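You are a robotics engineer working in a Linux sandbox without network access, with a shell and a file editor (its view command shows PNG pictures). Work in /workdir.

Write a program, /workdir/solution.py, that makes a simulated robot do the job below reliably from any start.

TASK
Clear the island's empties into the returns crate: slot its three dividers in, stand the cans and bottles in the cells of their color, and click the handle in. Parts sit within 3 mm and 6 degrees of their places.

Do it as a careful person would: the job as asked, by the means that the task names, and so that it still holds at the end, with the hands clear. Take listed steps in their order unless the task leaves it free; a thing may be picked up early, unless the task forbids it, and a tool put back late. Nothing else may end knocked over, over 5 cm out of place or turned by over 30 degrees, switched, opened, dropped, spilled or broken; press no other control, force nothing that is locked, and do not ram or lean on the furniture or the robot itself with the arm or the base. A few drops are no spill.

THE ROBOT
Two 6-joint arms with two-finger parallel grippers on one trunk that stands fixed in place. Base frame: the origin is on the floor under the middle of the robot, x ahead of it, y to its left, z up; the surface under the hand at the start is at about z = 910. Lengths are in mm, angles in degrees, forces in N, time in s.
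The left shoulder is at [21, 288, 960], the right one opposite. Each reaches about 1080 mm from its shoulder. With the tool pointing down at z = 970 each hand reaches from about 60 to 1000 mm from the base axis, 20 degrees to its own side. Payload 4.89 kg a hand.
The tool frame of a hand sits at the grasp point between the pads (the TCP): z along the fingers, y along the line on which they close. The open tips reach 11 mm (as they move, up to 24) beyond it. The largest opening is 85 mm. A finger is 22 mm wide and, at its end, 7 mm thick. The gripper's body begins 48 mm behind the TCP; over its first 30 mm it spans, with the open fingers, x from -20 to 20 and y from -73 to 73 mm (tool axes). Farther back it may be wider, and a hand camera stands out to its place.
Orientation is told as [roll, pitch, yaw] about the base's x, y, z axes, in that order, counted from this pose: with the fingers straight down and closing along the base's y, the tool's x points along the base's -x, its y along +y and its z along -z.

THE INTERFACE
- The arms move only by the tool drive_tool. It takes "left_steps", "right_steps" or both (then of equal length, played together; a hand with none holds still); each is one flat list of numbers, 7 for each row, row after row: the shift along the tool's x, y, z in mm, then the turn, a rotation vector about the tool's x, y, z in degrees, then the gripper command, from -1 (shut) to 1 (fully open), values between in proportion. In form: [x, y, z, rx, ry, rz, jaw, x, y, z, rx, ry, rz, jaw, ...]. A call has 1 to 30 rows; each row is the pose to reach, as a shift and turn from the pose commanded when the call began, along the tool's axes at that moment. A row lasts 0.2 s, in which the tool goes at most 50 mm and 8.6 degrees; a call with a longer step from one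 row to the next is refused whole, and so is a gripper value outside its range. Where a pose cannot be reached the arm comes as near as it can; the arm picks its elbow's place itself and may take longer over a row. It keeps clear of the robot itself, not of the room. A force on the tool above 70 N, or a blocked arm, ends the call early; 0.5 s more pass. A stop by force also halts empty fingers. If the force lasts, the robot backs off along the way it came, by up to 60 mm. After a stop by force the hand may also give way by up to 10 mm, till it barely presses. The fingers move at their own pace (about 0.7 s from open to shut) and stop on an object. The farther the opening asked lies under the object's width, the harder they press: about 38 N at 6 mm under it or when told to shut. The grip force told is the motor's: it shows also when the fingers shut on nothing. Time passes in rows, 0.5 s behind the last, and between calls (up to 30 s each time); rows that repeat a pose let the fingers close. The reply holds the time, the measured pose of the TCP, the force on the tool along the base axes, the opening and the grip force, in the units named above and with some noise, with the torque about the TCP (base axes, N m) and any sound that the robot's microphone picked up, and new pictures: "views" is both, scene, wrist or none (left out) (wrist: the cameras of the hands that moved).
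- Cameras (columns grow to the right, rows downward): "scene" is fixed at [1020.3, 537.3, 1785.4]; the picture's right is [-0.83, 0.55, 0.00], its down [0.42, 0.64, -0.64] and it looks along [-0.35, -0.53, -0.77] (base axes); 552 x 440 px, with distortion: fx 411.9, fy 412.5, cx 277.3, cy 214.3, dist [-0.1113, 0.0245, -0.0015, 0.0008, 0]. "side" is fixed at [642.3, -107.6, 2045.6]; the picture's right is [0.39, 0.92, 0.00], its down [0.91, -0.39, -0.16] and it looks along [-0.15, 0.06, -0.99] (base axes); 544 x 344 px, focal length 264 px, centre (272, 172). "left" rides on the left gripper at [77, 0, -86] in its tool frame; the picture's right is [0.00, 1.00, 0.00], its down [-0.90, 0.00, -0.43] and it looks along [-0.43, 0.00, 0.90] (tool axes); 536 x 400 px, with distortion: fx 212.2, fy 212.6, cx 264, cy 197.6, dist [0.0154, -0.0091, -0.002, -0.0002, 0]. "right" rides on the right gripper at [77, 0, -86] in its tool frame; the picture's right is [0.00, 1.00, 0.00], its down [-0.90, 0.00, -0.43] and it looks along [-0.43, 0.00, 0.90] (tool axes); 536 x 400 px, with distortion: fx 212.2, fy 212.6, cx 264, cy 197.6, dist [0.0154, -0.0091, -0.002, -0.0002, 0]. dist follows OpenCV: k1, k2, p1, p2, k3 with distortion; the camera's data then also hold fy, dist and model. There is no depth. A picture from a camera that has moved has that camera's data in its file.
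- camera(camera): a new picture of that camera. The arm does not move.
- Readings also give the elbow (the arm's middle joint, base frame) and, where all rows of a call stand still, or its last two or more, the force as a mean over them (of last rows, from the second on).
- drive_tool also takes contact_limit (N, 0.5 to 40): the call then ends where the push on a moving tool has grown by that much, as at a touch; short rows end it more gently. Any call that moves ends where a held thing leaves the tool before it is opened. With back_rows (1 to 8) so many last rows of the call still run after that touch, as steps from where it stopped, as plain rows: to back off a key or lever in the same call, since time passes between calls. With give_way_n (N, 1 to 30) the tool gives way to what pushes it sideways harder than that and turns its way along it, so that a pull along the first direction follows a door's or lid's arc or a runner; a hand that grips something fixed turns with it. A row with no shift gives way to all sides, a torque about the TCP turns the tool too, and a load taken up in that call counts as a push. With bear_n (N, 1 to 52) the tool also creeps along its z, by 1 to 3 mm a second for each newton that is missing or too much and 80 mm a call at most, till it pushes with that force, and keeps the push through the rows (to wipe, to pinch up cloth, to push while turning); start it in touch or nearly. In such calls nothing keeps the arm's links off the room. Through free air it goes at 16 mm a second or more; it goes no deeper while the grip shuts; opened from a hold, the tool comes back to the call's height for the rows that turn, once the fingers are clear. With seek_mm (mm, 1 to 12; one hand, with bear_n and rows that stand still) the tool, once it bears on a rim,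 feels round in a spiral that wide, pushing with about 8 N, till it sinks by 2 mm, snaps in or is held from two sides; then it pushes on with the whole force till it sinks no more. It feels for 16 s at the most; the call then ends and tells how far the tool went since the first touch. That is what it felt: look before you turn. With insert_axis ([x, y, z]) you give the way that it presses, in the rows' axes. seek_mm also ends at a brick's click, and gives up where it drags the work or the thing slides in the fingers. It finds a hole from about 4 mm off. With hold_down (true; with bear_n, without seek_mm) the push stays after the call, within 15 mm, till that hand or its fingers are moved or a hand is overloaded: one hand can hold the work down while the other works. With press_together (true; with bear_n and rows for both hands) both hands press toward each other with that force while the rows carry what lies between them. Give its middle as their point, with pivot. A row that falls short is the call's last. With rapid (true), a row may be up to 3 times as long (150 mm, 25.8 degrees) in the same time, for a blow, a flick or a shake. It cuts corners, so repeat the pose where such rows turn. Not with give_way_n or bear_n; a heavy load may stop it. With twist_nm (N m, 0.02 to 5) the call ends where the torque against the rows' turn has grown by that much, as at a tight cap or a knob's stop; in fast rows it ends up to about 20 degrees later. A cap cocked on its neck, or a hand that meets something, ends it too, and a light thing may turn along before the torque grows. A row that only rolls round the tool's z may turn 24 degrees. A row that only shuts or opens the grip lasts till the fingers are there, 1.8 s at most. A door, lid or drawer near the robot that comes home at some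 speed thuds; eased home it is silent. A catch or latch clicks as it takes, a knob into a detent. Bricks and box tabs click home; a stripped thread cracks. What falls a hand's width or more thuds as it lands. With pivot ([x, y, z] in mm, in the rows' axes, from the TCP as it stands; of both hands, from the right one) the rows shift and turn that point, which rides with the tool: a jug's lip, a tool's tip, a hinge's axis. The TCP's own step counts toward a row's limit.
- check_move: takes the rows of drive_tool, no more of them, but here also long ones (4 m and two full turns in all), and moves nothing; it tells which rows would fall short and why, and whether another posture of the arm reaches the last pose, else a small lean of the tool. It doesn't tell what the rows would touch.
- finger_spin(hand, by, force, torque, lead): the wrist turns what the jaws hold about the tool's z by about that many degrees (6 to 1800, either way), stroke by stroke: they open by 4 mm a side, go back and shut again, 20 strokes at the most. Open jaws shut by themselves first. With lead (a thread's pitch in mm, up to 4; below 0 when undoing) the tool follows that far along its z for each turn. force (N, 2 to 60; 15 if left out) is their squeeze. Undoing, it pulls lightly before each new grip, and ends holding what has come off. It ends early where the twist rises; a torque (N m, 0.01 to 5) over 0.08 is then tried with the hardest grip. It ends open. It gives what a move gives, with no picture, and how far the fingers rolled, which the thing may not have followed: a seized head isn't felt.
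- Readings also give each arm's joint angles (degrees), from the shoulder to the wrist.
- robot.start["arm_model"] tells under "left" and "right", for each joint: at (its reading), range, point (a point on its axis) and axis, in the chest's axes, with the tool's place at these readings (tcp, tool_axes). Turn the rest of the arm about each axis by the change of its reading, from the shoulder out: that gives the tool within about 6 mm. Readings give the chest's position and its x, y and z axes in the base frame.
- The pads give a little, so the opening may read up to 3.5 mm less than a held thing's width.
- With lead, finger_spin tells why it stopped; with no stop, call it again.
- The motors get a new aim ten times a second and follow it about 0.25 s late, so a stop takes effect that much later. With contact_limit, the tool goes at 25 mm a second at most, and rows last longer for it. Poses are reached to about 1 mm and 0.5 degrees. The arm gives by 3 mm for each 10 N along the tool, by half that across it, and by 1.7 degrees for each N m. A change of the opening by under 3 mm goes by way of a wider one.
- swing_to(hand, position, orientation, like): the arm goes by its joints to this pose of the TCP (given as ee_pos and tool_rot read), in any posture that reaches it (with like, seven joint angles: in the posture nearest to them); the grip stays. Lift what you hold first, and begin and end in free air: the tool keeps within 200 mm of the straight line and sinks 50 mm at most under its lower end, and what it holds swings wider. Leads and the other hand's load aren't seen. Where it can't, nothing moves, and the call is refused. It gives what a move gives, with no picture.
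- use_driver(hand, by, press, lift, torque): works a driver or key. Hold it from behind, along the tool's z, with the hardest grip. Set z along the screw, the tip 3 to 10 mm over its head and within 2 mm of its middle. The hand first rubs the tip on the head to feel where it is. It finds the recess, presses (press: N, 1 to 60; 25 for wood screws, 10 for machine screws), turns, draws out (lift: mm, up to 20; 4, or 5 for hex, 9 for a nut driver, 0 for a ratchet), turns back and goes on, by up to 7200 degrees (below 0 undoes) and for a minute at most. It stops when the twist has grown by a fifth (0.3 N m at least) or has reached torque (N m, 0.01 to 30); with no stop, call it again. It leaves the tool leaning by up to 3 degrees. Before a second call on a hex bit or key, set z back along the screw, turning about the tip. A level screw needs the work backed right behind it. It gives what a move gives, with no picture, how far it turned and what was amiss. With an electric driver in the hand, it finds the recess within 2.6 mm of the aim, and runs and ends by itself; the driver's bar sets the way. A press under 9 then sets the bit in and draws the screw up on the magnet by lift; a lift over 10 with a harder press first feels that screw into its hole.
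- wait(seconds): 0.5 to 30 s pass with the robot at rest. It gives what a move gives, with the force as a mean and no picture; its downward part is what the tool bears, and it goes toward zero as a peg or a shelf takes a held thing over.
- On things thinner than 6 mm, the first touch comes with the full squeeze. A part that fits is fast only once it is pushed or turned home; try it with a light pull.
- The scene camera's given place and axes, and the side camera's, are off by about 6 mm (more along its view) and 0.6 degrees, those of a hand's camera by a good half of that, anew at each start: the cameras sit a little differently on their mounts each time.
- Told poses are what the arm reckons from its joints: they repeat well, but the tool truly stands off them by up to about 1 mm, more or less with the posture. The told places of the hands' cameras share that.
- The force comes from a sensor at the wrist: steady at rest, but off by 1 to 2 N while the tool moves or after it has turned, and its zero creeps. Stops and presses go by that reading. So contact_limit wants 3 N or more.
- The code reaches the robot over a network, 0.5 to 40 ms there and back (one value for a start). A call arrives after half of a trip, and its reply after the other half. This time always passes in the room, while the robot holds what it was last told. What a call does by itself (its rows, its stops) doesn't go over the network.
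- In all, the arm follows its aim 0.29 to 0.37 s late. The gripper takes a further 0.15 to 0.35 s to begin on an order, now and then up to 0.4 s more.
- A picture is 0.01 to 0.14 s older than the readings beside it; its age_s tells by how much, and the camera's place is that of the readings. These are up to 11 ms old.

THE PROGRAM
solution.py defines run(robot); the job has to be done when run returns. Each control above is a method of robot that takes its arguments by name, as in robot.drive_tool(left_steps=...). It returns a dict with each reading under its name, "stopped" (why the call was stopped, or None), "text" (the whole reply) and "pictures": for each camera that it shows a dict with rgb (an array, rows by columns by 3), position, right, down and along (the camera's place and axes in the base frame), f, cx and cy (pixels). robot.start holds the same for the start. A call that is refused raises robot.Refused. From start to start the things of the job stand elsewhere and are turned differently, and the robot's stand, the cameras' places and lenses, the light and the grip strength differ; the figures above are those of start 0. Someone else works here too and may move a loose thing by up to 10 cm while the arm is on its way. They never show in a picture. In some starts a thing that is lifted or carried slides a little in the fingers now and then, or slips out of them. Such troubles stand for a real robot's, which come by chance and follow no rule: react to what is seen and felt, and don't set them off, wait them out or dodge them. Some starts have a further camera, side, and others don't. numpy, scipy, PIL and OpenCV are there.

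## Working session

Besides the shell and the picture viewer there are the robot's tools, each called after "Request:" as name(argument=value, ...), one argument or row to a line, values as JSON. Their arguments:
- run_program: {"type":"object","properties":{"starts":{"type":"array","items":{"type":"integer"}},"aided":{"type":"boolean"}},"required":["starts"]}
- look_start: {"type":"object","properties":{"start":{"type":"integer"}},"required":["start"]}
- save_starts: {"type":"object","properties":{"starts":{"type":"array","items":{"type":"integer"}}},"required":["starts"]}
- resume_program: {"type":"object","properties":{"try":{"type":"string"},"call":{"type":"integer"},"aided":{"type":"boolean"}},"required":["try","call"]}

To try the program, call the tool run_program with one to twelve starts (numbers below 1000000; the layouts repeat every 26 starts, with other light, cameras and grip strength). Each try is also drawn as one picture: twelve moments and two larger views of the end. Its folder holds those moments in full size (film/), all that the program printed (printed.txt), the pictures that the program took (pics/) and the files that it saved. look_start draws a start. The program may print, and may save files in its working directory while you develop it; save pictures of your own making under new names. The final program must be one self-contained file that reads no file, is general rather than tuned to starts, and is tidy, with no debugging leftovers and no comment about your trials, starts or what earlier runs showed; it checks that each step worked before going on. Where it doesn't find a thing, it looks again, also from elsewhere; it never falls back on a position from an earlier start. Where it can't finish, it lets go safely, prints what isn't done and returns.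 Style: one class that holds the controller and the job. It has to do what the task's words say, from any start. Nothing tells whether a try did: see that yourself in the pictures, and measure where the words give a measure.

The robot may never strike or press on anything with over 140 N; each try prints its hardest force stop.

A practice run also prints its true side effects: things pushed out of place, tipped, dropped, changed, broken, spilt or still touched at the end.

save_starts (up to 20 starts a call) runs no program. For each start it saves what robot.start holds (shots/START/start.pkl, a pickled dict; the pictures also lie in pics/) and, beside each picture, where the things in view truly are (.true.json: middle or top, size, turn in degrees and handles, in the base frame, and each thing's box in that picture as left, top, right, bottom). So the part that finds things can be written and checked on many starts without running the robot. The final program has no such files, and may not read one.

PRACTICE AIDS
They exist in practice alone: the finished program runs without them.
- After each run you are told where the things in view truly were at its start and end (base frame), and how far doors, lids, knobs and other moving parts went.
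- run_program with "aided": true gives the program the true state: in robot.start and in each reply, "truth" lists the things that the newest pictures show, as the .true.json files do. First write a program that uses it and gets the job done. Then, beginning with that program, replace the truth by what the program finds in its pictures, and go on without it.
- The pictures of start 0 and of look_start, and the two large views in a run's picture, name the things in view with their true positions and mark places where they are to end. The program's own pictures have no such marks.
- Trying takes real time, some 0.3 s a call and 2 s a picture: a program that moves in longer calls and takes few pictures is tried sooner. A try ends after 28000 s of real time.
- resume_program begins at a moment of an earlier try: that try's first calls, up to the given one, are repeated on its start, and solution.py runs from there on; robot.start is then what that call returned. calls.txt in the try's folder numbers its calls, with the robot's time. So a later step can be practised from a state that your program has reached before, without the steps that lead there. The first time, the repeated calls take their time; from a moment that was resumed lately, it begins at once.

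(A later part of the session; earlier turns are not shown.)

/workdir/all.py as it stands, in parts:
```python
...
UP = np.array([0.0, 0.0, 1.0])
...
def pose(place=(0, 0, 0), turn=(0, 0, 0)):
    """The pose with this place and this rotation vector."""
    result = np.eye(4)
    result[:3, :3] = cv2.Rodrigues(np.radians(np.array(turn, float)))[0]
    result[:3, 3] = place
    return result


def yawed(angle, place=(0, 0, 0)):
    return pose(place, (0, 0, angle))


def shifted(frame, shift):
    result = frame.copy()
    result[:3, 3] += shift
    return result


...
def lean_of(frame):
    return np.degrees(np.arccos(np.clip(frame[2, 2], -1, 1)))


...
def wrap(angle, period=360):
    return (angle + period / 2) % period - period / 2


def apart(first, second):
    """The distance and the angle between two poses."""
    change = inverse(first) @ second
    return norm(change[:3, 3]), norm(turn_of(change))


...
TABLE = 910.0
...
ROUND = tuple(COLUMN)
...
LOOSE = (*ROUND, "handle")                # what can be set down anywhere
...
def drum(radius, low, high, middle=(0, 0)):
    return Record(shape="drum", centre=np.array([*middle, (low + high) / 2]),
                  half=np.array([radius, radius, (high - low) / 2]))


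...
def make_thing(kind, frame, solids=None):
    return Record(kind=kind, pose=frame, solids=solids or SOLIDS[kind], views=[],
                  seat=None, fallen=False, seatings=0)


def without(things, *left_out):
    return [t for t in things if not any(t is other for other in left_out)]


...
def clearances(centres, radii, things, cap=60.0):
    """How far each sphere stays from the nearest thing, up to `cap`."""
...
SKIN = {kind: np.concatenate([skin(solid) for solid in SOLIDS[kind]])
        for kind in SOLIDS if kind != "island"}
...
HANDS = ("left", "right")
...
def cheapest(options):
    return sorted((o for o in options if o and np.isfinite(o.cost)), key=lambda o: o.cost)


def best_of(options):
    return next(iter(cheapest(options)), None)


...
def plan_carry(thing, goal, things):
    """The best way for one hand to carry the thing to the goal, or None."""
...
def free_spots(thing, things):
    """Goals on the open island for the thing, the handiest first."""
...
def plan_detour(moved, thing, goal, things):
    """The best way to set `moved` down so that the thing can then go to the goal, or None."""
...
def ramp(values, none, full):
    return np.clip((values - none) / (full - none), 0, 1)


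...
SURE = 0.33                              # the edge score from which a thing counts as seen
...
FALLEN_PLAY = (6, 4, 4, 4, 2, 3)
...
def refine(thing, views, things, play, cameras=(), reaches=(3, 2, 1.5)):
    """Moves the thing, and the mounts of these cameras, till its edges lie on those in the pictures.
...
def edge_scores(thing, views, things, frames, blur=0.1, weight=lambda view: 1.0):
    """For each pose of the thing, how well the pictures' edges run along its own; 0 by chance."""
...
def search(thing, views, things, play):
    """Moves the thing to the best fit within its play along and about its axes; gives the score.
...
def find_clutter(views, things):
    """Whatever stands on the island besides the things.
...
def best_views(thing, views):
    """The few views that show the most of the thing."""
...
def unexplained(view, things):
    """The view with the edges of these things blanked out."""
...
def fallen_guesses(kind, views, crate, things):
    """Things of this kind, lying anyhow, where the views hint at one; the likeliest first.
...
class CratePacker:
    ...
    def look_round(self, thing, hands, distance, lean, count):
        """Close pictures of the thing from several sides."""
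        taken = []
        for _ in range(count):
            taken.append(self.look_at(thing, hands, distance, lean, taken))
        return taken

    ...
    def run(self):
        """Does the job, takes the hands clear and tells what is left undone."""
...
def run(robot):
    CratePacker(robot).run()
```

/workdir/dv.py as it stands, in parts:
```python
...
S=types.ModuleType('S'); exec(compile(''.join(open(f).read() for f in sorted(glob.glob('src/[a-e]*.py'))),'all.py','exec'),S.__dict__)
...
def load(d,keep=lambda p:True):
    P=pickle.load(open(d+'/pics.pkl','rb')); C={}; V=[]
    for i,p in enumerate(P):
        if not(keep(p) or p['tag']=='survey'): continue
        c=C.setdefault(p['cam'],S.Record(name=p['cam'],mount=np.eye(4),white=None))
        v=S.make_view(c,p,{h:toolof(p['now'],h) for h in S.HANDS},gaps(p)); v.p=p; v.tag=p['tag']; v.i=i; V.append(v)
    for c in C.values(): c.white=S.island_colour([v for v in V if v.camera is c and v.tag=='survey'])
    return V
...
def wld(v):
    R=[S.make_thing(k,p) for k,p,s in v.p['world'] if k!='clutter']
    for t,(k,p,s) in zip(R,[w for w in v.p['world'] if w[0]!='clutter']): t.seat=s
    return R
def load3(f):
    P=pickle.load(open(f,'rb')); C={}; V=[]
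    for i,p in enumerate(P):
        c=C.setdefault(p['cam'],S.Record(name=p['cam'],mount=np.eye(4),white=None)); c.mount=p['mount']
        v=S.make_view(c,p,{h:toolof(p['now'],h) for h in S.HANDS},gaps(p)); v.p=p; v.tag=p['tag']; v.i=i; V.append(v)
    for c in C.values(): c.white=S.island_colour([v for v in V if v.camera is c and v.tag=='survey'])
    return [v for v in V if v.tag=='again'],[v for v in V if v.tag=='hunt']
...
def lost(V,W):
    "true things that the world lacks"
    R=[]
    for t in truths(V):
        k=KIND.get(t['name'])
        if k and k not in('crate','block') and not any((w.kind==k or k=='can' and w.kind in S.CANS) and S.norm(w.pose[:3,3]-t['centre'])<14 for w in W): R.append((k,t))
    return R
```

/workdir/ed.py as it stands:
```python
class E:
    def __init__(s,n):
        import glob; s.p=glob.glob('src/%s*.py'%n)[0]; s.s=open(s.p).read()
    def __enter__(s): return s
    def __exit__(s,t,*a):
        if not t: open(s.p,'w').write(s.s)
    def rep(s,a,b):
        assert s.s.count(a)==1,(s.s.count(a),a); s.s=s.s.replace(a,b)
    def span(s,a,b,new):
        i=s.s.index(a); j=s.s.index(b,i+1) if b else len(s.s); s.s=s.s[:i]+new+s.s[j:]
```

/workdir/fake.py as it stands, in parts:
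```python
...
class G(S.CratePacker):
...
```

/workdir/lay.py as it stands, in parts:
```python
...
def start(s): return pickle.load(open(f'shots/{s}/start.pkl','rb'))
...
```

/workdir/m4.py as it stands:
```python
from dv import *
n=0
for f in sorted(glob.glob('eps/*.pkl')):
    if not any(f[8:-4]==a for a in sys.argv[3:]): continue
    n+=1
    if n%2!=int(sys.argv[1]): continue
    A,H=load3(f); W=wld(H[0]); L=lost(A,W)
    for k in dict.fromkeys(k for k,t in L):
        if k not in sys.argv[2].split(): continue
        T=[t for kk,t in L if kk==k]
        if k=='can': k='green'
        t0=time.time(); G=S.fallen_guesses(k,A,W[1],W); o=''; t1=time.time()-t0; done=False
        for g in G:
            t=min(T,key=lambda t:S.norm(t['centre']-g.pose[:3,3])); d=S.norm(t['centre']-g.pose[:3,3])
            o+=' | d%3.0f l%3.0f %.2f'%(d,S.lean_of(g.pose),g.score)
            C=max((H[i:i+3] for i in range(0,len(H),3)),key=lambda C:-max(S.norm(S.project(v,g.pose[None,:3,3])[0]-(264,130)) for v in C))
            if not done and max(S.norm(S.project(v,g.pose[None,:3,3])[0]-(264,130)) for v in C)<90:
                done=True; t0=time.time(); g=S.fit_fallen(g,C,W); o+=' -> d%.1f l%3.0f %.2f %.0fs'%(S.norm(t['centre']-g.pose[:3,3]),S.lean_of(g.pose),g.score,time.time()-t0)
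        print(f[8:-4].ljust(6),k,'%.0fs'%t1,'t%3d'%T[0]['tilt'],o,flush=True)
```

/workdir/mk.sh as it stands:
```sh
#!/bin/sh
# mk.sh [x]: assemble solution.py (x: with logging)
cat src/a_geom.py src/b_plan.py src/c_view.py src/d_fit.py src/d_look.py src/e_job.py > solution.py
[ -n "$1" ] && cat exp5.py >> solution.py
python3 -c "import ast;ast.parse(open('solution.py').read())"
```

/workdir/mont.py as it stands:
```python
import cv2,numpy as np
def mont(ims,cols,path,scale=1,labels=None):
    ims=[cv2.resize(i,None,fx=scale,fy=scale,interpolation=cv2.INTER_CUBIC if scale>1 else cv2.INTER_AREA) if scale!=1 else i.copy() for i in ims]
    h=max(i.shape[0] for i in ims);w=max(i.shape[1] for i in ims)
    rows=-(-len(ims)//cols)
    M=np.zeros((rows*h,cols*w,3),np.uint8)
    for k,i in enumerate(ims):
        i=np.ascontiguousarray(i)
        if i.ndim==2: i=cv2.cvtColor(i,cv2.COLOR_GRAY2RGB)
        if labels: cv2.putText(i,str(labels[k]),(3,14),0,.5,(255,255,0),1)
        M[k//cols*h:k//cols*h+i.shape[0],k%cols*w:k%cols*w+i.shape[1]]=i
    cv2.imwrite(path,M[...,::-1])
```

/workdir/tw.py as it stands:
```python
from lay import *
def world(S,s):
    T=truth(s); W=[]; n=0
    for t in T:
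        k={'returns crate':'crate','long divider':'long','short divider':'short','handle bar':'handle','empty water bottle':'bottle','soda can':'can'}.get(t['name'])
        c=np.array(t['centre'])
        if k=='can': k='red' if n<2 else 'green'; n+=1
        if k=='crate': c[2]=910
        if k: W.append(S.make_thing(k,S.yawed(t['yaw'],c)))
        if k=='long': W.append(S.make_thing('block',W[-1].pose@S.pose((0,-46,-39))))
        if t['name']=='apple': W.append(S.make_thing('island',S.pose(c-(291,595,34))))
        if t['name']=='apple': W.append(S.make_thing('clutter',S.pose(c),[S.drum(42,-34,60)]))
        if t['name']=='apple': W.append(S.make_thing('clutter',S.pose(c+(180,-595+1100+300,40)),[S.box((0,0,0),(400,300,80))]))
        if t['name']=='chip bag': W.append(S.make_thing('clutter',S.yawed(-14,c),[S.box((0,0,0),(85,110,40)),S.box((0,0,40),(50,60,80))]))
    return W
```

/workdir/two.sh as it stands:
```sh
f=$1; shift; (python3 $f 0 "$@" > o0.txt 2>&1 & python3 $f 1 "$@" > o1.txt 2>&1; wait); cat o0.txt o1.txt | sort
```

```bash
cd /workdir && python3 - <<'E'
import sys; sys.path.insert(0,'.')
from ed import E
with E('d_l') as e:
    e.span('def fit_loosely','def breadth','''def levelled(kind, frame):
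    """The nearest pose in which such a thing lies level, on the island's top if that is close."""
    roll, _, yaw = Rotation.from_matrix(frame[:3, :3]).as_euler("xyz", degrees=True)
    level = yawed(yaw, frame[:3, 3]) @ pose(turn=(roll - wrap(roll, 90), 0, 0))
    drop = level[2, 3] - TABLE - np.abs(level[2, :3]) @ SKIN[kind].max(0)
    return shifted(level, -drop * UP * (drop < 7))


def fit_loosely(kind, frame, views, things):
    """A thing of this kind, fitted freely from this pose; it costs least if it fits well and level."""
    thing = make_thing(kind, frame)
    thing.views, thing.fallen = best_views(thing, views), True
    agreement = refine(thing, thing.views, things, FALLEN_PLAY, reaches=(5, 4, 3, 2, 1.5))
    thing.score = (edge_scores(thing, thing.views, things, thing.pose[None])[0] + agreement) / 2
    thing.cost = 0.04 * ramp(apart(thing.pose, levelled(kind, thing.pose))[1], 2, 8) - thing.score
    return thing


def fit_fallen(guess, views, things):
    """The best fit to a thing that may lie anyhow, from many starts round a guess; None if it is poor."""
    random, kind = np.random.default_rng(0), guess.kind
    spread = (3, 3, 12, 3, 3, 0) if kind in ROUND else (20, 5, 5, 50 if kind == "handle" else 20, 1, 1)
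    best, bare = guess, [unexplained(view, things) for view in views]
    for scale, shown in ((1, bare), (1, bare), (0.3, views)):
        frames = [best.pose @ pose(nudge[:3], nudge[3:]) @ pose(turn=(flip, 0, 0))
                  for nudge, flip in zip(scale * random.normal(0, spread, (16, 6)), cycle((0, 180)))]
        frames += [best.pose] + [levelled(kind, frame) for frame in frames]
        best = best_of(fit_loosely(kind, frame, shown, things) for frame in frames)
    best.bare = edge_scores(best, bare, things, best.pose[None])[0]
    return best


''')
E
sed -i "s/S.lean_of(g.pose),g.score,time/S.lean_of(g.pose),g.bare,time/" m4.py
sh two.sh m4.py "short long handle can bottle" 0_043 2_039 3_066 4_036 4_057 12_023 7_029 3_091 4_091 11_268 | sed 's/| d[0-9 ]*l[0-9 ]* 0\.[0-2]. //g'
```

```text
0_043  short 23s t 90  | d  1 l 88 0.48 | d228 l  7 0.32 -> d231.0 l167 0.11 15s | d171 l  1 0.02
11_268 handle 50s t 90  | d  4 l 73 0.57 -> d1.1 l 91 0.68 15s | d  3 l  1 0.49 | d355 l  0 0.10
12_023 short 23s t  0  | d334 l 84 0.43 -> d340.3 l 90 0.31 14s | d  7 l  7 0.43 | d371 l  1 0.05
2_039  green 34s t 90  | d 11 l 88 0.35 -> d4.5 l 89 0.62 14s | d324 l  0 0.02
2_039  short 21s t  0  | d  1 l  2 0.53 -> d1.0 l  0 0.73 14s | d292 l 88 0.34 | d184 l  1 0.06
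3_066  bottle 42s t 90  | d  5 l 93 0.48 -> d1.7 l 90 0.54 17s | d437 l123 0.22
3_066  short 19s t  0  | d  2 l  0 0.43 -> d1.0 l  3 0.62 15s | d  7 l  1 0.37 | d306 l  3 0.34 | d298 l  1 0.08
3_091  bottle 43s t 90  | d  5 l 91 0.51 -> d1.4 l 90 0.57 17s | d432 l118 0.30 | d392 l  1 0.09
3_091  handle 44s t  0  | d  5 l131 0.66 -> d2.1 l  3 0.76 17s | d  2 l  1 0.60 | d415 l  0 0.07
4_036  short 23s t 90  | d  2 l 89 0.56 | d349 l  9 0.40 -> d306.3 l  3 0.31 16s | d362 l  0 0.07
4_057  short 22s t 93  | d  2 l 88 0.55 -> d1.0 l 93 0.73 15s | d286 l 97 0.38 | d286 l  1 0.05
4_091  handle 66s t 11  | d 48 l 62 0.54 -> d23.6 l 11 0.52 16s | d250 l  1 0.12
7_029  long 23s t 90  | d  3 l 90 0.51 -> d0.8 l 90 0.66 16s | d216 l  0 0.06
```

```bash
cd /workdir && python3 - <<'E'
import sys; sys.path.insert(0,'.')
from ed import E
with E('d_l') as e:
    e.rep('''    best.bare = edge_scores(best, bare, things, best.pose[None])[0]
    return best
''','''    if kind == "handle":
        best.pose = best.pose @ pose(turn=(180 * (lean_of(best.pose) > 90), 0, 0))
        search(best, views, things, (60, 0, 0, 0, 0, 0))
    return best if edge_scores(best, bare, things, best.pose[None])[0] > 1.3 * SURE else None
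''')
    e.rep('''    thing.score = (edge_scores(thing, thing.views, things, thing.pose[None])[0] + agreement) / 2
    thing.cost = 0.04 * ramp(apart(thing.pose, levelled(kind, thing.pose))[1], 2, 8) - thing.score
''','''    score = (edge_scores(thing, thing.views, things, thing.pose[None])[0] + agreement) / 2
    thing.cost = 0.04 * ramp(apart(thing.pose, levelled(kind, thing.pose))[1], 2, 8) - score
''')
    e.rep('''    return cheapest(best_of(fit_loosely(kind, frame, bare, things) for frame in group) for group in groups)
''','''    guesses = [best_of(fit_loosely(kind, frame, bare, things) for frame in group) for group in groups]
    return [guess for guess in cheapest(guesses) if guess.cost < -0.6 * SURE]
''')
with E('e') as e:
    e.span('        for guess in fallen_guesses','        return taken','''        for guess in fallen_guesses(kind, views, self.crate, known):
            taken += self.look_round(guess, HANDS, 250, 30, 3)
            if thing := fit_fallen(guess, taken[-3:], known):
                self.things.append(thing)
                break
''')
E
cat fake3.py; sed -n 1,60p fake.py
```

```text
# handover planning for a flat divider / rolled handle
from fake import *
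for n,kind,at in eval(sys.argv[1]):
    f=G(n); f.discover(); t=f.of_kind(kind)[0]; t0=time.time()
    t.pose=S.yawed(at[2],(*at[:2],910+(2.5 if kind!='handle' else 11)))@S.pose(turn=(90,0,0)); t.fallen=True
    p=f.next_plan([t]); print(n,kind,p and (p.hand,p.cost,p.grip.cant),'%.0fs'%(time.time()-t0))
    if p: f.carry(p); print(f.log,t.seat,'%.0fs'%(time.time()-t0))
# kinematic offline run of the job's planning in the true world (numbers) or a saved one (strings)
from dv import *
import tw
np.set_printoptions(suppress=True,precision=0,linewidth=200)
class G(S.CratePacker):
    def __init__(s,n):
        s.n=n; s.T=None; super().__init__(S.Record(start=tw.start(int(n)%26),Refused=KeyError)); s.T=dict(s.aim); s.rows=0; s.calls=0; s.log=[]
    def discover(s):
        n=len(s.overview()),len(s.overview()); s.log.append('views%d,%d'%(n[0]-len(s.cameras),n[1]-len(s.cameras)))
        s.things=tw.world(S,s.n) if type(s.n)==int else [S.make_thing(k,p,so) for k,p,so in pickle.load(open('v/w_%s.pkl'%s.n,'rb'))]
        s.crate=s.of_kind('crate')[0]
    def tool(s,h): return s.T[h] if s.T else super().tool(h)
    def gap(s,h): return s.hold.grip.width if s.hold and s.hold.hand==h else s.opening[h]
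    def drive(s,h,P,**k):
        s.T[h]=s.aim[h]=P[-1]; s.rows+=len(P); s.calls+=1+len(P)//31
        if S.arm_posture(h,np.array(P))[0].min()<-1: s.log.append('REACH!')
        if s.hold and s.hold.hand==h: s.hold.thing.pose=P[-1]@s.hold.pose
    def snap(s,c): return S.Record(tool=s.T.get(c),camera=s.cameras[c])
    def holds(s,*a): return True
    def measure(s,t,v): t.views.append(v); return True
    def check_crate(s,v): return True
    def click_in(s,h): return True
    def check_seated(s,t,h,g):
        t.seat=g
        if t.kind not in S.ROUND: s.look_at(t,[h],250,35)
    def gauge(s):
        old,S.search=S.search,lambda *a:0
        try: super().gauge(); s.log.append('gauged')
        finally: S.search=old
    def put(s,goal):
        if '-g' in sys.argv: s.line_up(goal); s.gauge(); s.log.pop()
        super().put(goal)
    def look_again(s,*a): s.log.append('RECOVER')
    def take(s,p):
        s.log.append(f"{p.thing.kind[:3]}:{p.hand[0]}{round(np.degrees(np.arcsin(p.grip.pose[0,2]))):+d}{'c%d'%p.grip.cant if p.grip.cant else ''}({p.cost:.0f})"+(f"->{p.way[-1][:2,3]-p.way[0][:2,3]}" if p.thing is s.crate else '' if p.goal.seat is not None else f"->{p.goal.pose[:2,3]}"))
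        if "-v" in sys.argv: print(s.log[-1],round(time.process_time()),flush=True)
        super().take(p)
if __name__=='__main__':
  for n in eval(sys.argv[1]):
    t0=time.time(); f=G(n); f.run()
    print(n,' '.join(f.log),'sim %.0fs cpu %.0fs'%(f.rows*.2+f.calls*.5,time.time()-t0),flush=True)
```

```bash
cd /workdir && python3 - <<'E'
import sys; sys.path.insert(0,'.')
from ed import E
with E('b') as e:
    e.rep('''def sighting(centre''','''def plan_making_room(thing, things):
    """A way to take the thing's nearest loose neighbour well away from it, or None."""
    zone = make_thing("clutter", pose(thing.pose[:3, 3]), [drum(170, -200, 200)])
    loose = [t for t in without(things, thing) if t.kind in LOOSE and t.seat is None]
    for other in sorted(loose, key=lambda t: apart(t.pose, thing.pose)[0]):
        if clearances(other.pose[None, :3, 3], 0.0, [zone])[0] < 20:
            spots = free_spots(other, things + [zone])[:4]
            if plan := best_of(plan_carry(other, spot, things) for spot in spots):
                return plan
    return None


def sighting(centre''')
with E('e') as e:
    e.span('''                plan = plan_detour(other, thing, goal, self.things)''','    def complete','''                if plan := plan_detour(other, thing, goal, self.things):
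                    return plan
        return best_of(plan_making_room(thing, self.things) for thing in waiting)

''')
E
cat > m7.py <<'E'
# save worlds with the fallen things fitted
from dv import *
for n in sys.argv[2:][int(sys.argv[1])::2]:
    A,H=load3('eps/013_%s.pkl'%n); W=wld(H[0]); o=''
    for k,t in lost(A,W):
        if k=='can': k='green'
        C=[S.yawed(t['yaw']+y,t['centre'])@S.pose(turn=r) for y in ((0,90) if k in S.ROUND else (0,)) for a in(t['tilt'],-t['tilt']) for r in((a,0,0),(0,a,0))]
        g=S.best_of(S.fit_loosely(k,T,A,W) for T in C); g.pose[:3,3]=t['centre']
        if t['tilt']%90==0: g.pose=S.levelled(k,g.pose)
        if k=='handle' and S.lean_of(g.pose)>100: g.pose=g.pose@S.pose(turn=(180,0,0))
        W.append(g); o+=' %s %.2f'%(k,g.cost)
    W.append(S.find_clutter(A+H,W)); pickle.dump([(t.kind,t.pose,t.solids,t.seat) for t in W],open('v/w_%s.pkl'%n,'wb')); print(n,o)
E
sh two.sh m7.py 0_022 1_022 2_018 2_039 2_091 3_018 3_091 4_018 4_036 4_091 5_018 5_049 7_018 11_048 12_023
python3 - <<'E'
s=open('fake.py').read()
s=s.replace("tw.start(int(n)%26)","tw.start(int(str(n).split('_')[0])%26)")
s=s.replace("[S.make_thing(k,p,so) for k,p,so in pickle.load(open('v/w_%s.pkl'%s.n,'rb'))]","[S.Record(**{**vars(S.make_thing(*w[:3])),'seat':w[3] if len(w)>3 else None}) for w in pickle.load(open('v/w_%s.pkl'%s.n,'rb'))]")
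s=s.replace("""{p.thing.kind[:3]}:""","""{p.thing.kind[:3]}{'H' if getattr(p,'onward',0) else ''}:""")
open('fake.py','w').write(s)
E
cat > fake4.py <<'E'
from fake import *
for n in sys.argv[2:][int(sys.argv[1])::2]:
    t0=time.time(); f=G(int(n) if n.isdigit() else n); S.print=lambda *a:f.log.append(a[0]); f.run()
    print(n,' '.join(f.log[1:]),'cpu %.0fs'%(time.time()-t0),flush=True)
E
```

```text
0_022  short -0.54
11_048  handle -0.64
12_023  short -0.58
1_022  short -0.55
2_018  long -0.23 green -0.42
2_039  short -0.57 green -0.41
2_091  green -0.42 handle -0.62
3_018  long -0.58 bottle -0.50 bottle -0.47
3_091  bottle -0.47 bottle -0.51 handle -0.60
4_018  long -0.67
4_036  short -0.63
4_091  handle -0.56
5_018  long -0.58
5_049  short -0.61
7_018  long -0.52
```

```bash
cd /workdir && sh two.sh fake4.py 0_022 1_022 2_018 2_039 2_091 3_018 3_091 4_018 4_036 4_091 5_018 5_049 7_018 11_048 12_023
```

```text
0_022 sho:r+0(13) gre:r+0(0)->[ 390. -270.] RECOVER RECOVER RECOVER Stopped: a short divider isn't to be found or to be reached. Not done: short divider, green can, red can, bottle, handle. cpu 13s
11_048 gre:l-15(3) gre:l+0(2) red:l+15(18) red:r+30(29) bot:l-15(2) bot:r-15(2) hanH:r+0(15) gauged The crate is packed. cpu 66s
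12_023 sho:r-10(11) sho:r+0(13) gre:l+0(2) gre:r+15(8) red:l+30(15) red:l+30(33) bot:l+0(1) bot:l+0(1) han:r-30(14) The crate is packed. cpu 68s
1_022 sho:l-10(14) shoH:l+0(62) gauged gre:l+0(4) gre:l-15(9) red:l+30(15) red:r+30(29) bot:l+0(1) bot:l+0(1) han:r-30(13) The crate is packed. cpu 61s
2_018 lonH:r+0(9) gauged sho:l+0(18) sho:r-10(13) gre:l-45(13) red:l+15(17) red:l+15(24) bot:l+0(1) gre:l+30(34) bot:l+0(1) han:r-30(13) The crate is packed. cpu 44s
2_039 sho:r-10(14) sho:r+0(16) gre:l-45(14) red:l+15(17) red:l+30(10) bot:l+0(1) gre:l+30(21) bot:l+0(1) han:r-30(13) The crate is packed. cpu 40s
2_091 gre:l-45(13) red:l+15(16) red:l+30(10) bot:l+0(1) gre:r-45(23) bot:l+0(1) hanH:r+15(13) gauged The crate is packed. cpu 57s
3_018 lonH:r+0(21) gauged sho:r-20(21) sho:r-10(13) gre:l+0(2) gre:l-15(4) red:l+15(15) red:l+30(37) bot:l-60(18) bot:r+45(14) han:r-40(17) The crate is packed. cpu 75s
3_091 gre:l+0(2) gre:l-15(5) red:l+15(15) red:l-30(39)->[810. 420.] red:l+15(29) bot:l-60(18) bot:r+45(14) han:r-40(16) The crate is packed. cpu 57s
4_018 lonH:r-30(18) gauged sho:r-10(25) sho:r+0(13) gre:l+0(2) gre:l+0(4) red:l+30(15) red:r+30(31) bot:l+0(1) bot:l+0(1) han:r-30(14) The crate is packed. cpu 107s
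4_036 sho:r-10(15) shoH:r+0(20) gauged gre:l+0(2) gre:l+0(4) red:l+30(15) red:r+30(31) bot:l+0(1) bot:l+0(1) han:r-30(14) The crate is packed. cpu 95s
4_091 gre:l+0(2) gre:l+0(4) red:l+30(15) red:r+30(31) bot:l+0(1) bot:l+0(1) han:r-30(3) The crate is packed. cpu 84s
5_018 lon:r-30(61) sho:r+0(24) sho:r-10(14) gre:l+0(3) gre:l+0(4) red:l+30(15) red:l+30(29) bot:l+0(1) bot:l+0(1) han:r-40(23) The crate is packed. cpu 108s
5_049 sho:r+0(14) sho:r-10(13) gre:l+0(3) gre:l+0(5) red:l+15(15) red:l+30(29) bot:l+0(1) bot:l+0(1) han:r-40(22) The crate is packed. cpu 116s
7_018 gre:r+0(2)->[ 330. -210.] lonH:r-15(28) gauged sho:l+10(20) sho:r-10(13) gre:l+0(2) gre:r-15(3) red:l+30(22) red:r-45(39)->[ 480. -270.] red:l+15(29) bot:l-15(2) bot:l+0(1) han:r-30(14) The crate is packed. cpu 116s
```

```bash
cd /workdir && sed -i '/globals().update/d' src/d_look.py && ./mk.sh x
```

```text
(no output)
```

Request:
run_program(
  starts=[19,48,100,101,102,103,104,105,106,107,108,109],
  aided=true,
)

```text
start 19: the program ran to its end; ended at 1391 s after 452 calls; force stops 0; side effects: none; picture: runs/014_start19/film.png
truly, at the start (base frame, mm): returns crate middle [1061.0, 258.0, 1018.0], turned 137.0 degrees; long divider middle [782.0, -89.0, 949.0], turned 73.0 degrees; short divider middle [849.0, -110.0, 949.0], turned 73.0 degrees; short divider middle [816.0, -100.0, 949.0], turned 73.0 degrees; soda can middle [759.0, 404.0, 971.0], turned 83.0 degrees; soda can middle [733.0, 283.0, 971.0], turned -73.0 degrees; soda can middle [592.0, 79.0, 971.0], turned 58.0 degrees; soda can middle [851.0, 513.0, 971.0], turned 128.0 degrees; empty water bottle middle [742.0, 88.0, 1010.0], turned 149.0 degrees; empty water bottle middle [399.0, 127.0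, 1010.0], turned -8.0 degrees; handle bar middle [880.0, -119.0, 927.0], turned 73.0 degrees; bottle cap middle [399.0, 127.0, 1108.0], turned -8.0 degrees; apple middle [611.0, 242.0, 944.0], turned 120.0 degrees; chip bag middle [605.0, 425.0, 945.0]; bottle cap middle [742.0, 88.0, 1108.0], turned 149.0 degrees
truly, at the end (base frame, mm): returns crate middle [823.0, 221.0, 1018.0], turned 96.0 degrees; long divider middle [823.0, 221.0, 950.0], turned -84.0 degrees; short divider middle [819.0, 260.0, 950.0], turned -174.0 degrees; short divider middle [828.0, 182.0, 950.0], turned 6.0 degrees; soda can middle [793.0, 138.0, 980.0], turned 120.0 degrees; soda can middle [871.0, 147.0, 980.0], turned 69.0 degrees; soda can middle [864.0, 226.0, 980.0], turned -101.0 degrees; soda can middle [784.0, 216.0, 980.0], turned 134.0 degrees; empty water bottle middle [852.0, 302.0, 1019.0], turned -163.0 degrees; empty water bottle middle [776.0, 294.0, 1019.0], turned -167.0 degrees; handle bar middle [823.0, 221.0, 1116.0], turned 97.0 degrees
truly, parts that move: cutlery drawer slides from 0 (shut) to 400 (open) mm: 0 at the start, 0 to 0 on the way, 0 at the end

start 48: the program ran to its end; ended at 911 s after 318 calls; force stops 0; side effects: none; picture: runs/014_start48/film.png
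truly, at the start (base frame, mm): returns crate middle [783.0, 52.0, 1018.0], turned 6.0 degrees; long divider middle [789.0, -245.0, 949.0], turned 84.0 degrees; short divider middle [858.0, -252.0, 949.0], turned 84.0 degrees; short divider middle [824.0, -249.0, 949.0], turned 84.0 degrees; soda can middle [992.0, -156.0, 971.0], turned 21.0 degrees; soda can middle [723.0, 262.0, 971.0], turned -122.0 degrees; soda can middle [681.0, -298.0, 971.0], turned -157.0 degrees; soda can middle [701.0, 431.0, 971.0], turned 51.0 degrees; empty water bottle middle [379.0, -188.0, 1010.0], turned 134.0 degrees; empty water bottle middle [622.0, -175.0, 1010.0], turned -42.0 degrees; handle bar middle [890.0, -256.0, 927.0], turned 84.0 degrees; bottle cap middle [379.0, -188.0, 1108.0], turned 134.0 degrees; bottle cap middle [622.0, -175.0, 1108.0], turned -42.0 degrees; apple middle [561.0, 42.0, 944.0], turned 120.0 degrees; chip bag middle [555.0, 225.0, 945.0]
truly, at the end (base frame, mm): returns crate middle [785.0, 40.0, 1018.0], turned 8.0 degrees; long divider middle [785.0, 41.0, 950.0], turned 9.0 degrees; short divider middle [746.0, 34.0, 950.0], turned 98.0 degrees; short divider middle [824.0, 47.0, 950.0], turned 99.0 degrees; soda can middle [700.0, 67.0, 980.0], turned 43.0 degrees; soda can middle [713.0, -9.0, 980.0], turned -84.0 degrees; soda can middle [790.0, 0.0, 980.0], turned -149.0 degrees; soda can middle [778.0, 80.0, 980.0], turned -148.0 degrees; empty water bottle middle [870.0, 11.0, 1019.0], turned 6.0 degrees; empty water bottle middle [857.0, 90.0, 1019.0], turned 27.0 degrees; handle bar middle [785.0, 40.0, 1116.0], turned 8.0 degrees
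truly, parts that move: cutlery drawer slides from 0 (shut) to 400 (open) mm: 0 at the start, 0 to 0 on the way, 0 at the end; tongs arm turns from 0 (shut) to 8 (open) degrees: -0 at the start, -0 to -0 on the way, -0 at the end

start 100: the program ran to its end; ended at 1033 s after 351 calls; force stops 0; side effects: none; picture: runs/014_start100/film.png
truly, at the start (base frame, mm): returns crate middle [783.0, 51.0, 1018.0], turned 6.0 degrees; long divider middle [789.0, -245.0, 949.0], turned 84.0 degrees; short divider middle [858.0, -253.0, 949.0], turned 84.0 degrees; short divider middle [824.0, -249.0, 949.0], turned 84.0 degrees; soda can middle [992.0, -156.0, 971.0], turned 21.0 degrees; soda can middle [723.0, 262.0, 971.0], turned -122.0 degrees; soda can middle [681.0, -298.0, 971.0], turned -157.0 degrees; soda can middle [701.0, 431.0, 971.0], turned 51.0 degrees; empty water bottle middle [379.0, -188.0, 1010.0], turned 134.0 degrees; empty water bottle middle [622.0, -176.0, 1010.0], turned -42.0 degrees; handle bar middle [890.0, -256.0, 927.0], turned 84.0 degrees; bottle cap middle [622.0, -176.0, 1108.0], turned -42.0 degrees; apple middle [561.0, 41.0, 944.0], turned 120.0 degrees; bottle cap middle [379.0, -188.0, 1108.0], turned 134.0 degrees; chip bag middle [555.0, 225.0, 945.0]
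truly, at the end (base frame, mm): returns crate middle [787.0, 48.0, 1018.0], turned 6.0 degrees; long divider middle [787.0, 48.0, 950.0], turned 6.0 degrees; short divider middle [747.0, 44.0, 950.0], turned 96.0 degrees; short divider middle [826.0, 53.0, 950.0], turned 97.0 degrees; soda can middle [706.0, 79.0, 980.0], turned 25.0 degrees; soda can middle [713.0, 0.0, 980.0], turned 124.0 degrees; soda can middle [783.0, 88.0, 980.0], turned -136.0 degrees; soda can middle [791.0, 10.0, 980.0], turned 162.0 degrees; empty water bottle middle [862.0, 96.0, 1019.0], turned -115.0 degrees; empty water bottle middle [869.0, 18.0, 1019.0], turned 101.0 degrees; handle bar middle [787.0, 48.0, 1116.0], turned -174.0 degrees
truly, parts that move: tongs arm turns from 0 (shut) to 8 (open) degrees: -0 at the start, -0 to -0 on the way, -0 at the end

start 101: the program ran to its end; ended at 1158 s after 422 calls; force stops 0; side effects: none; picture: runs/014_start101/film.png
truly, at the start (base frame, mm): returns crate middle [680.0, 171.0, 1018.0], turned 93.0 degrees; long divider middle [693.0, -154.0, 949.0], turned 88.0 degrees; short divider middle [763.0, -156.0, 949.0], turned 88.0 degrees; short divider middle [728.0, -155.0, 949.0], turned 88.0 degrees; soda can middle [941.0, -99.0, 971.0], turned -13.0 degrees; soda can middle [764.0, 393.0, 971.0], turned -47.0 degrees; soda can middle [380.0, -17.0, 971.0], turned 116.0 degrees; soda can middle [838.0, 139.0, 971.0], turned -23.0 degrees; empty water bottle middle [559.0, -78.0, 1010.0], turned 90.0 degrees; empty water bottle middle [554.0, -274.0, 1010.0], turned -148.0 degrees; handle bar middle [373.0, -105.0, 919.0], turned 177.0 degrees; bottle cap middle [554.0, -274.0, 1108.0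], turned -148.0 degrees; bottle cap middle [559.0, -78.0, 1108.0], turned 90.0 degrees; apple middle [511.0, 141.0, 944.0], turned 120.0 degrees; slotted block middle [740.0, -155.0, 922.0], turned 88.0 degrees; chip bag middle [505.0, 325.0, 945.0]
truly, at the end (base frame, mm): returns crate middle [675.0, 173.0, 1018.0], turned 93.0 degrees; long divider middle [675.0, 172.0, 950.0], turned -87.0 degrees; short divider middle [677.0, 134.0, 950.0], turned -177.0 degrees; short divider middle [674.0, 212.0, 950.0], turned -177.0 degrees; soda can middle [390.0, -240.0, 971.0], turned 168.0 degrees; soda can middle [639.0, 94.0, 980.0], turned 78.0 degrees; soda can middle [717.0, 176.0, 980.0], turned -106.0 degrees; soda can middle [636.0, 171.0, 980.0], turned 146.0 degrees; empty water bottle middle [559.0, -78.0, 1010.0], turned 90.0 degrees; empty water bottle middle [554.0, -274.0, 1010.0], turned -148.0 degrees; handle bar middle [373.0, -105.0, 919.0], turned 177.0 degrees; bottle cap middle [554.0, -274.0, 1108.0], turned -148.0 degrees; bottle cap middle [559.0, -78.0, 1108.0], turned 90.0 degrees

start 102: the program ran to its end; ended at 665 s after 238 calls; force stops 0; side effects: none; picture: runs/014_start102/film.png
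truly, at the start (base frame, mm): returns crate middle [666.0, 137.0, 1018.0], turned 90.0 degrees; long divider middle [730.0, -232.0, 949.0], turned 115.0 degrees; short divider middle [794.0, -203.0, 949.0], turned 115.0 degrees; short divider middle [762.0, -217.0, 949.0], turned 115.0 degrees; soda can middle [897.0, 36.0, 971.0], turned -72.0 degrees; soda can middle [875.0, 271.0, 971.0], turned 0.0 degrees; soda can middle [493.0, -165.0, 971.0], turned -164.0 degrees; soda can middle [560.0, 461.0, 971.0], turned -66.0 degrees; empty water bottle middle [359.0, 149.0, 1010.0], turned 172.0 degrees; empty water bottle middle [605.0, -121.0, 1010.0], turned -61.0 degrees; handle bar middle [823.0, -189.0, 927.0], turned 115.0 degrees; bottle cap middle [359.0, 149.0, 1108.0], turned 172.0 degrees; bottle cap middle [605.0, -121.0, 1108.0], turned -61.0 degrees; apple middle [511.0, 141.0, 944.0], turned 120.0 degrees; chip bag middle [505.0, 325.0, 945.0]
truly, at the end (base frame, mm): returns crate middle [665.0, 142.0, 1018.0], turned 90.0 degrees; long divider middle [665.0, 142.0, 950.0], turned 90.0 degrees; short divider middle [666.0, 103.0, 950.0], turned 0.0 degrees; short divider middle [665.0, 181.0, 950.0], turned 0.0 degrees; soda can middle [705.0, 64.0, 980.0], turned -131.0 degrees; soda can middle [626.0, 61.0, 980.0], turned 17.0 degrees; soda can middle [705.0, 142.0, 980.0], turned -89.0 degrees; soda can middle [626.0, 141.0, 980.0], turned -139.0 degrees; empty water bottle middle [624.0, 219.0, 1019.0], turned 52.0 degrees; empty water bottle middle [704.0, 222.0, 1019.0], turned 0.0 degrees; handle bar middle [665.0, 142.0, 1116.0], turned -90.0 degrees; bottle cap middle [624.0, 219.0, 1117.0], turned 52.0 degrees
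truly, parts that move: tongs arm turns from 0 (shut) to 8 (open) degrees: -0 at the start, -0 to -0 on the way, -0 at the end

start 103: the program ran to its end; ended at 847 s after 310 calls; force stops 0; side effects: none; picture: runs/014_start103/film.png
truly, at the start (base frame, mm): returns crate middle [692.0, 15.0, 1018.0], turned 102.0 degrees; long divider middle [659.0, -299.0, 949.0], turned 107.0 degrees; short divider middle [726.0, -279.0, 949.0], turned 107.0 degrees; short divider middle [693.0, -289.0, 949.0], turned 107.0 degrees; soda can middle [873.0, -63.0, 971.0], turned -12.0 degrees; soda can middle [892.0, 190.0, 971.0], turned -112.0 degrees; soda can middle [458.0, -276.0, 971.0], turned 82.0 degrees; soda can middle [713.0, 353.0, 971.0], turned 49.0 degrees; empty water bottle middle [477.0, -94.0, 1010.0], turned 85.0 degrees; empty water bottle middle [561.0, -190.0, 1010.0], turned 23.0 degrees; handle bar middle [757.0, -270.0, 927.0], turned 107.0 degrees; bottle cap middle [477.0, -94.0, 1108.0], turned 85.0 degrees; bottle cap middle [561.0, -190.0, 1108.0], turned 23.0 degrees; apple middle [511.0, 41.0, 944.0], turned 120.0 degrees; chip bag middle [505.0, 225.0, 945.0]; slotted block middle [704.0, -286.0, 922.0], turned 107.0 degrees
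truly, at the end (base frame, mm): returns crate middle [686.0, 22.0, 1018.0], turned 103.0 degrees; long divider middle [686.0, 22.0, 950.0], turned -77.0 degrees; short divider middle [677.0, 61.0, 950.0], turned 12.0 degrees; short divider middle [696.0, -16.0, 950.0], turned 13.0 degrees; soda can middle [665.0, -63.0, 980.0], turned -134.0 degrees; soda can middle [742.0, -47.0, 980.0], turned 174.0 degrees; soda can middle [647.0, 15.0, 980.0], turned 94.0 degrees; soda can middle [724.0, 30.0, 980.0], turned -89.0 degrees; empty water bottle middle [707.0, 107.0, 1019.0], turned 36.0 degrees; empty water bottle middle [631.0, 90.0, 1019.0], turned 172.0 degrees; handle bar middle [686.0, 22.0, 1116.0], turned 103.0 degrees
truly, parts that move: tongs arm turns from 0 (shut) to 8 (open) degrees: -0 at the start, -0 to -0 on the way, -0 at the end

start 104: the program ran to its end; ended at 789 s after 279 calls; force stops 0; side effects: none; picture: runs/014_start104/film.png
truly, at the start (base frame, mm): returns crate middle [690.0, 106.0, 1018.0], turned 102.0 degrees; long divider middle [653.0, -218.0, 949.0], turned 90.0 degrees; short divider middle [723.0, -218.0, 949.0], turned 90.0 degrees; short divider middle [688.0, -218.0, 949.0], turned 90.0 degrees; soda can middle [980.0, -23.0, 971.0], turned 147.0 degrees; soda can middle [795.0, 376.0, 971.0], turned -28.0 degrees; soda can middle [541.0, -110.0, 971.0], turned -143.0 degrees; soda can middle [663.0, 414.0, 971.0], turned 107.0 degrees; empty water bottle middle [332.0, -117.0, 1010.0], turned -22.0 degrees; empty water bottle middle [553.0, -232.0, 1010.0], turned -110.0 degrees; handle bar middle [755.0, -219.0, 927.0], turned 90.0 degrees; bottle cap middle [553.0, -232.0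, 1108.0], turned -110.0 degrees; bottle cap middle [332.0, -117.0, 1108.0], turned -22.0 degrees; apple middle [511.0, 91.0, 944.0], turned 120.0 degrees; slotted block middle [699.0, -218.0, 922.0], turned 90.0 degrees; chip bag middle [505.0, 275.0, 945.0]
truly, at the end (base frame, mm): returns crate middle [686.0, 112.0, 1018.0], turned 103.0 degrees; long divider middle [686.0, 113.0, 950.0], turned -78.0 degrees; short divider middle [695.0, 74.0, 950.0], turned -167.0 degrees; short divider middle [678.0, 151.0, 950.0], turned -168.0 degrees; soda can middle [664.0, 29.0, 980.0], turned 70.0 degrees; soda can middle [742.0, 45.0, 980.0], turned -151.0 degrees; soda can middle [648.0, 105.0, 980.0], turned -14.0 degrees; soda can middle [726.0, 121.0, 980.0], turned -61.0 degrees; empty water bottle middle [709.0, 197.0, 1019.0], turned 111.0 degrees; empty water bottle middle [631.0, 180.0, 1019.0], turned 23.0 degrees; handle bar middle [686.0, 112.0, 1116.0], turned 103.0 degrees; bottle cap middle [631.0, 180.0, 1117.0], turned 23.0 degrees
truly, parts that move: tongs arm turns from 0 (shut) to 8 (open) degrees: -0 at the start, -0 to -0 on the way, -0 at the end; cutlery drawer slides from 0 (shut) to 400 (open) mm: 0 at the start, 0 to 0 on the way, 0 at the end

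start 105: the program ran to its end; ended at 746 s after 277 calls; force stops 0; side effects: none; picture: runs/014_start105/film.png
truly, at the start (base frame, mm): returns crate middle [625.0, 184.0, 1018.0], turned 93.0 degrees; long divider middle [629.0, -132.0, 949.0], turned 79.0 degrees; short divider middle [698.0, -146.0, 949.0], turned 79.0 degrees; short divider middle [663.0, -139.0, 949.0], turned 79.0 degrees; soda can middle [832.0, -134.0, 971.0], turned -70.0 degrees; soda can middle [827.0, 311.0, 971.0], turned -96.0 degrees; soda can middle [402.0, -4.0, 971.0], turned 123.0 degrees; soda can middle [619.0, 408.0, 971.0], turned -122.0 degrees; empty water bottle middle [290.0, 27.0, 1010.0], turned -97.0 degrees; empty water bottle middle [511.0, -49.0, 1010.0], turned -2.0 degrees; handle bar middle [781.0, 111.0, 919.0], turned 99.0 degrees; bottle cap middle [511.0, -49.0, 1108.0], turned -2.0 degrees; apple middle [461.0, 191.0, 944.0], turned 120.0 degrees; chip bag middle [455.0, 375.0, 945.0]; bottle cap middle [290.0, 27.0, 1108.0], turned -97.0 degrees; slotted block middle [674.0, -141.0, 922.0], turned 79.0 degrees
truly, at the end (base frame, mm): returns crate middle [621.0, 197.0, 1018.0], turned 94.0 degrees; long divider middle [621.0, 198.0, 950.0], turned 94.0 degrees; short divider middle [624.0, 158.0, 950.0], turned 4.0 degrees; short divider middle [618.0, 236.0, 950.0], turned -176.0 degrees; soda can middle [587.0, 116.0, 980.0], turned -126.0 degrees; soda can middle [666.0, 122.0, 980.0], turned 104.0 degrees; soda can middle [661.0, 200.0, 980.0], turned 52.0 degrees; soda can middle [581.0, 195.0, 980.0], turned 122.0 degrees; empty water bottle middle [578.0, 272.0, 1019.0], turned 132.0 degrees; empty water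 bottle middle [654.0, 279.0, 1019.0], turned 123.0 degrees; handle bar middle [621.0, 197.0, 1116.0], turned 94.0 degrees; bottle cap middle [578.0, 272.0, 1117.0], turned 132.0 degrees; bottle cap middle [654.0, 279.0, 1117.0], turned 123.0 degrees

start 106: the program ran to its end; ended at 636 s after 239 calls; force stops 0; side effects: none; picture: runs/014_start106/film.png
truly, at the start (base frame, mm): returns crate middle [633.0, 205.0, 1018.0], turned 94.0 degrees; long divider middle [592.0, -175.0, 949.0], turned 102.0 degrees; short divider middle [660.0, -161.0, 949.0], turned 102.0 degrees; short divider middle [626.0, -168.0, 949.0], turned 102.0 degrees; soda can middle [813.0, 160.0, 971.0], turned -148.0 degrees; soda can middle [925.0, 192.0, 971.0], turned -90.0 degrees; soda can middle [550.0, 17.0, 971.0], turned -12.0 degrees; soda can middle [700.0, 545.0, 971.0], turned -53.0 degrees; empty water bottle middle [259.0, 132.0, 1010.0], turned 131.0 degrees; empty water bottle middle [386.0, -51.0, 1010.0], turned 121.0 degrees; handle bar middle [822.0, -69.0, 919.0], turned 57.0 degrees; bottle cap middle [386.0, -51.0, 1108.0], turned 121.0 degrees; bottle cap middle [259.0, 132.0, 1108.0], turned 131.0 degrees; apple middle [461.0, 191.0, 944.0], turned 120.0 degrees; chip bag middle [455.0, 375.0, 945.0]; slotted block middle [637.0, -166.0, 922.0], turned 102.0 degrees
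truly, at the end (base frame, mm): returns crate middle [629.0, 209.0, 1018.0], turned 95.0 degrees; long divider middle [629.0, 209.0, 950.0], turned 95.0 degrees; short divider middle [633.0, 171.0, 950.0], turned 5.0 degrees; short divider middle [625.0, 249.0, 950.0], turned -175.0 degrees; soda can middle [676.0, 134.0, 980.0], turned 98.0 degrees; soda can middle [596.0, 126.0, 980.0], turned -100.0 degrees; soda can middle [669.0, 212.0, 980.0], turned 127.0 degrees; soda can middle [589.0, 206.0, 980.0], turned -123.0 degrees; empty water bottle middle [585.0, 284.0, 1019.0], turned -179.0 degrees; empty water bottle middle [661.0, 293.0, 1019.0], turned -113.0 degrees; handle bar middle [629.0, 209.0, 1116.0], turned 95.0 degrees; bottle cap middle [585.0, 284.0, 1117.0], turned -179.0 degrees; bottle cap middle [661.0, 293.0, 1117.0], turned -113.0 degrees
truly, parts that move: tongs arm turns from 0 (shut) to 8 (open) degrees: -0 at the start, -0 to -0 on the way, -0 at the end; cutlery drawer slides from 0 (shut) to 400 (open) mm: 0 at the start, 0 to 0 on the way, 0 at the end

start 107: the program ran to its end; ended at 3 s after 1 calls; force stops 0; side effects: none; picture: runs/014_start107/film.png
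truly, at the start (base frame, mm): returns crate middle [740.0, 170.0, 1018.0], turned 90.0 degrees; long divider middle [694.0, -140.0, 949.0], turned 69.0 degrees; short divider middle [759.0, -166.0, 949.0], turned 69.0 degrees; short divider middle [726.0, -153.0, 949.0], turned 69.0 degrees; soda can middle [819.0, 493.0, 971.0], turned 136.0 degrees; soda can middle [947.0, 100.0, 971.0], turned -166.0 degrees; soda can middle [406.0, 94.0, 971.0], turned 57.0 degrees; soda can middle [933.0, 254.0, 971.0], turned 16.0 degrees; empty water bottle middle [539.0, 40.0, 1010.0], turned 118.0 degrees; empty water bottle middle [522.0, -154.0, 1010.0], turned -37.0 degrees; handle bar middle [789.0, -177.0, 927.0], turned 69.0 degrees; bottle cap middle [539.0, 40.0, 1108.0], turned 118.0 degrees; chip bag middle [555.0, 375.0, 945.0]; apple middle [561.0, 191.0, 944.0], turned 120.0 degrees
truly, at the end (base frame, mm): returns crate middle [740.0, 170.0, 1018.0], turned 90.0 degrees; long divider middle [694.0, -140.0, 949.0], turned 69.0 degrees; short divider middle [759.0, -166.0, 949.0], turned 69.0 degrees; short divider middle [726.0, -153.0, 949.0], turned 69.0 degrees; soda can middle [819.0, 493.0, 971.0], turned 136.0 degrees; soda can middle [947.0, 100.0, 971.0], turned -166.0 degrees; soda can middle [406.0, 94.0, 971.0], turned 57.0 degrees; soda can middle [933.0, 254.0, 971.0], turned 16.0 degrees; empty water bottle middle [539.0, 40.0, 1010.0], turned 118.0 degrees; empty water bottle middle [522.0, -154.0, 1010.0], turned -37.0 degrees; handle bar middle [789.0, -177.0, 927.0], turned 69.0 degrees; bottle cap middle [539.0, 40.0, 1108.0], turned 118.0 degrees

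start 108: the program ran to its end; ended at 761 s after 269 calls; force stops 0; side effects: none; picture: runs/014_start108/film.png
truly, at the start (base frame, mm): returns crate middle [701.0, 149.0, 1018.0], turned 88.0 degrees; long divider middle [675.0, -162.0, 949.0], turned 79.0 degrees; short divider middle [744.0, -175.0, 949.0], turned 79.0 degrees; short divider middle [710.0, -168.0, 949.0], turned 79.0 degrees; soda can middle [855.0, 12.0, 971.0], turned -153.0 degrees; soda can middle [835.0, 394.0, 971.0], turned 89.0 degrees; soda can middle [565.0, -194.0, 971.0], turned -43.0 degrees; soda can middle [631.0, 344.0, 971.0], turned 109.0 degrees; empty water bottle middle [354.0, 39.0, 1010.0], turned -126.0 degrees; empty water bottle middle [590.0, -39.0, 1010.0], turned -92.0 degrees; handle bar middle [776.0, -181.0, 927.0], turned 79.0 degrees; bottle cap middle [354.0, 39.0, 1108.0], turned -126.0 degrees; bottle cap middle [590.0, -39.0, 1108.0], turned -92.0 degrees; apple middle [511.0, 141.0, 944.0], turned 120.0 degrees; chip bag middle [505.0, 325.0, 945.0]
truly, at the end (base frame, mm): returns crate middle [696.0, 163.0, 1018.0], turned 88.0 degrees; long divider middle [696.0, 163.0, 950.0], turned -92.0 degrees; short divider middle [695.0, 123.0, 950.0], turned -1.0 degrees; short divider middle [698.0, 202.0, 950.0], turned -2.0 degrees; soda can middle [733.0, 82.0, 980.0], turned 116.0 degrees; soda can middle [655.0, 84.0, 980.0], turned 28.0 degrees; soda can middle [736.0, 161.0, 980.0], turned 46.0 degrees; soda can middle [658.0, 164.0, 980.0], turned 107.0 degrees; empty water bottle middle [660.0, 242.0, 1019.0], turned 98.0 degrees; empty water bottle middle [738.0, 240.0, 1019.0], turned 26.0 degrees; handle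 bar middle [696.0, 163.0, 1116.0], turned 88.0 degrees; bottle cap middle [660.0, 242.0, 1117.0], turned 98.0 degrees
truly, parts that move: tongs arm turns from 0 (shut) to 8 (open) degrees: -0 at the start, -0 to -0 on the way, -0 at the end

start 109: the program ran to its end; ended at 716 s after 242 calls; force stops 0; side effects: none; picture: runs/014_start109/film.png
truly, at the start (base frame, mm): returns crate middle [680.0, 106.0, 1018.0], turned 96.0 degrees; long divider middle [672.0, -226.0, 949.0], turned 104.0 degrees; short divider middle [740.0, -210.0, 949.0], turned 104.0 degrees; short divider middle [706.0, -218.0, 949.0], turned 104.0 degrees; soda can middle [850.0, 200.0, 971.0], turned -99.0 degrees; soda can middle [747.0, 319.0, 971.0], turned -74.0 degrees; soda can middle [544.0, -137.0, 971.0], turned -34.0 degrees; soda can middle [635.0, 353.0, 971.0], turned 55.0 degrees; empty water bottle middle [434.0, -121.0, 1010.0], turned 68.0 degrees; empty water bottle middle [470.0, -2.0, 1010.0], turned -115.0 degrees; handle bar middle [897.0, -103.0, 919.0], turned -79.0 degrees; bottle cap middle [434.0, -121.0, 1108.0], turned 68.0 degrees; bottle cap middle [470.0, -2.0, 1108.0], turned -115.0 degrees; apple middle [511.0, 141.0, 944.0], turned 120.0 degrees; slotted block middle [718.0, -215.0, 922.0], turned 104.0 degrees; chip bag middle [505.0, 325.0, 945.0]
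truly, at the end (base frame, mm): returns crate middle [676.0, 108.0, 1018.0], turned 96.0 degrees; long divider middle [676.0, 109.0, 950.0], turned -84.0 degrees; short divider middle [672.0, 147.0, 950.0], turned 6.0 degrees; short divider middle [681.0, 69.0, 950.0], turned 6.0 degrees; soda can middle [646.0, 24.0, 980.0], turned -63.0 degrees; soda can middle [724.0, 33.0, 980.0], turned -68.0 degrees; soda can middle [638.0, 105.0, 980.0], turned 121.0 degrees; soda can middle [716.0, 111.0, 980.0], turned -74.0 degrees; empty water bottle middle [629.0, 182.0, 1019.0], turned -61.0 degrees; empty water bottle middle [709.0, 190.0, 1019.0], turned 11.0 degrees; handle bar middle [676.0, 108.0, 1116.0], turned -84.0 degrees; bottle cap middle [629.0, 182.0, 1117.0], turned -61.0 degrees
```

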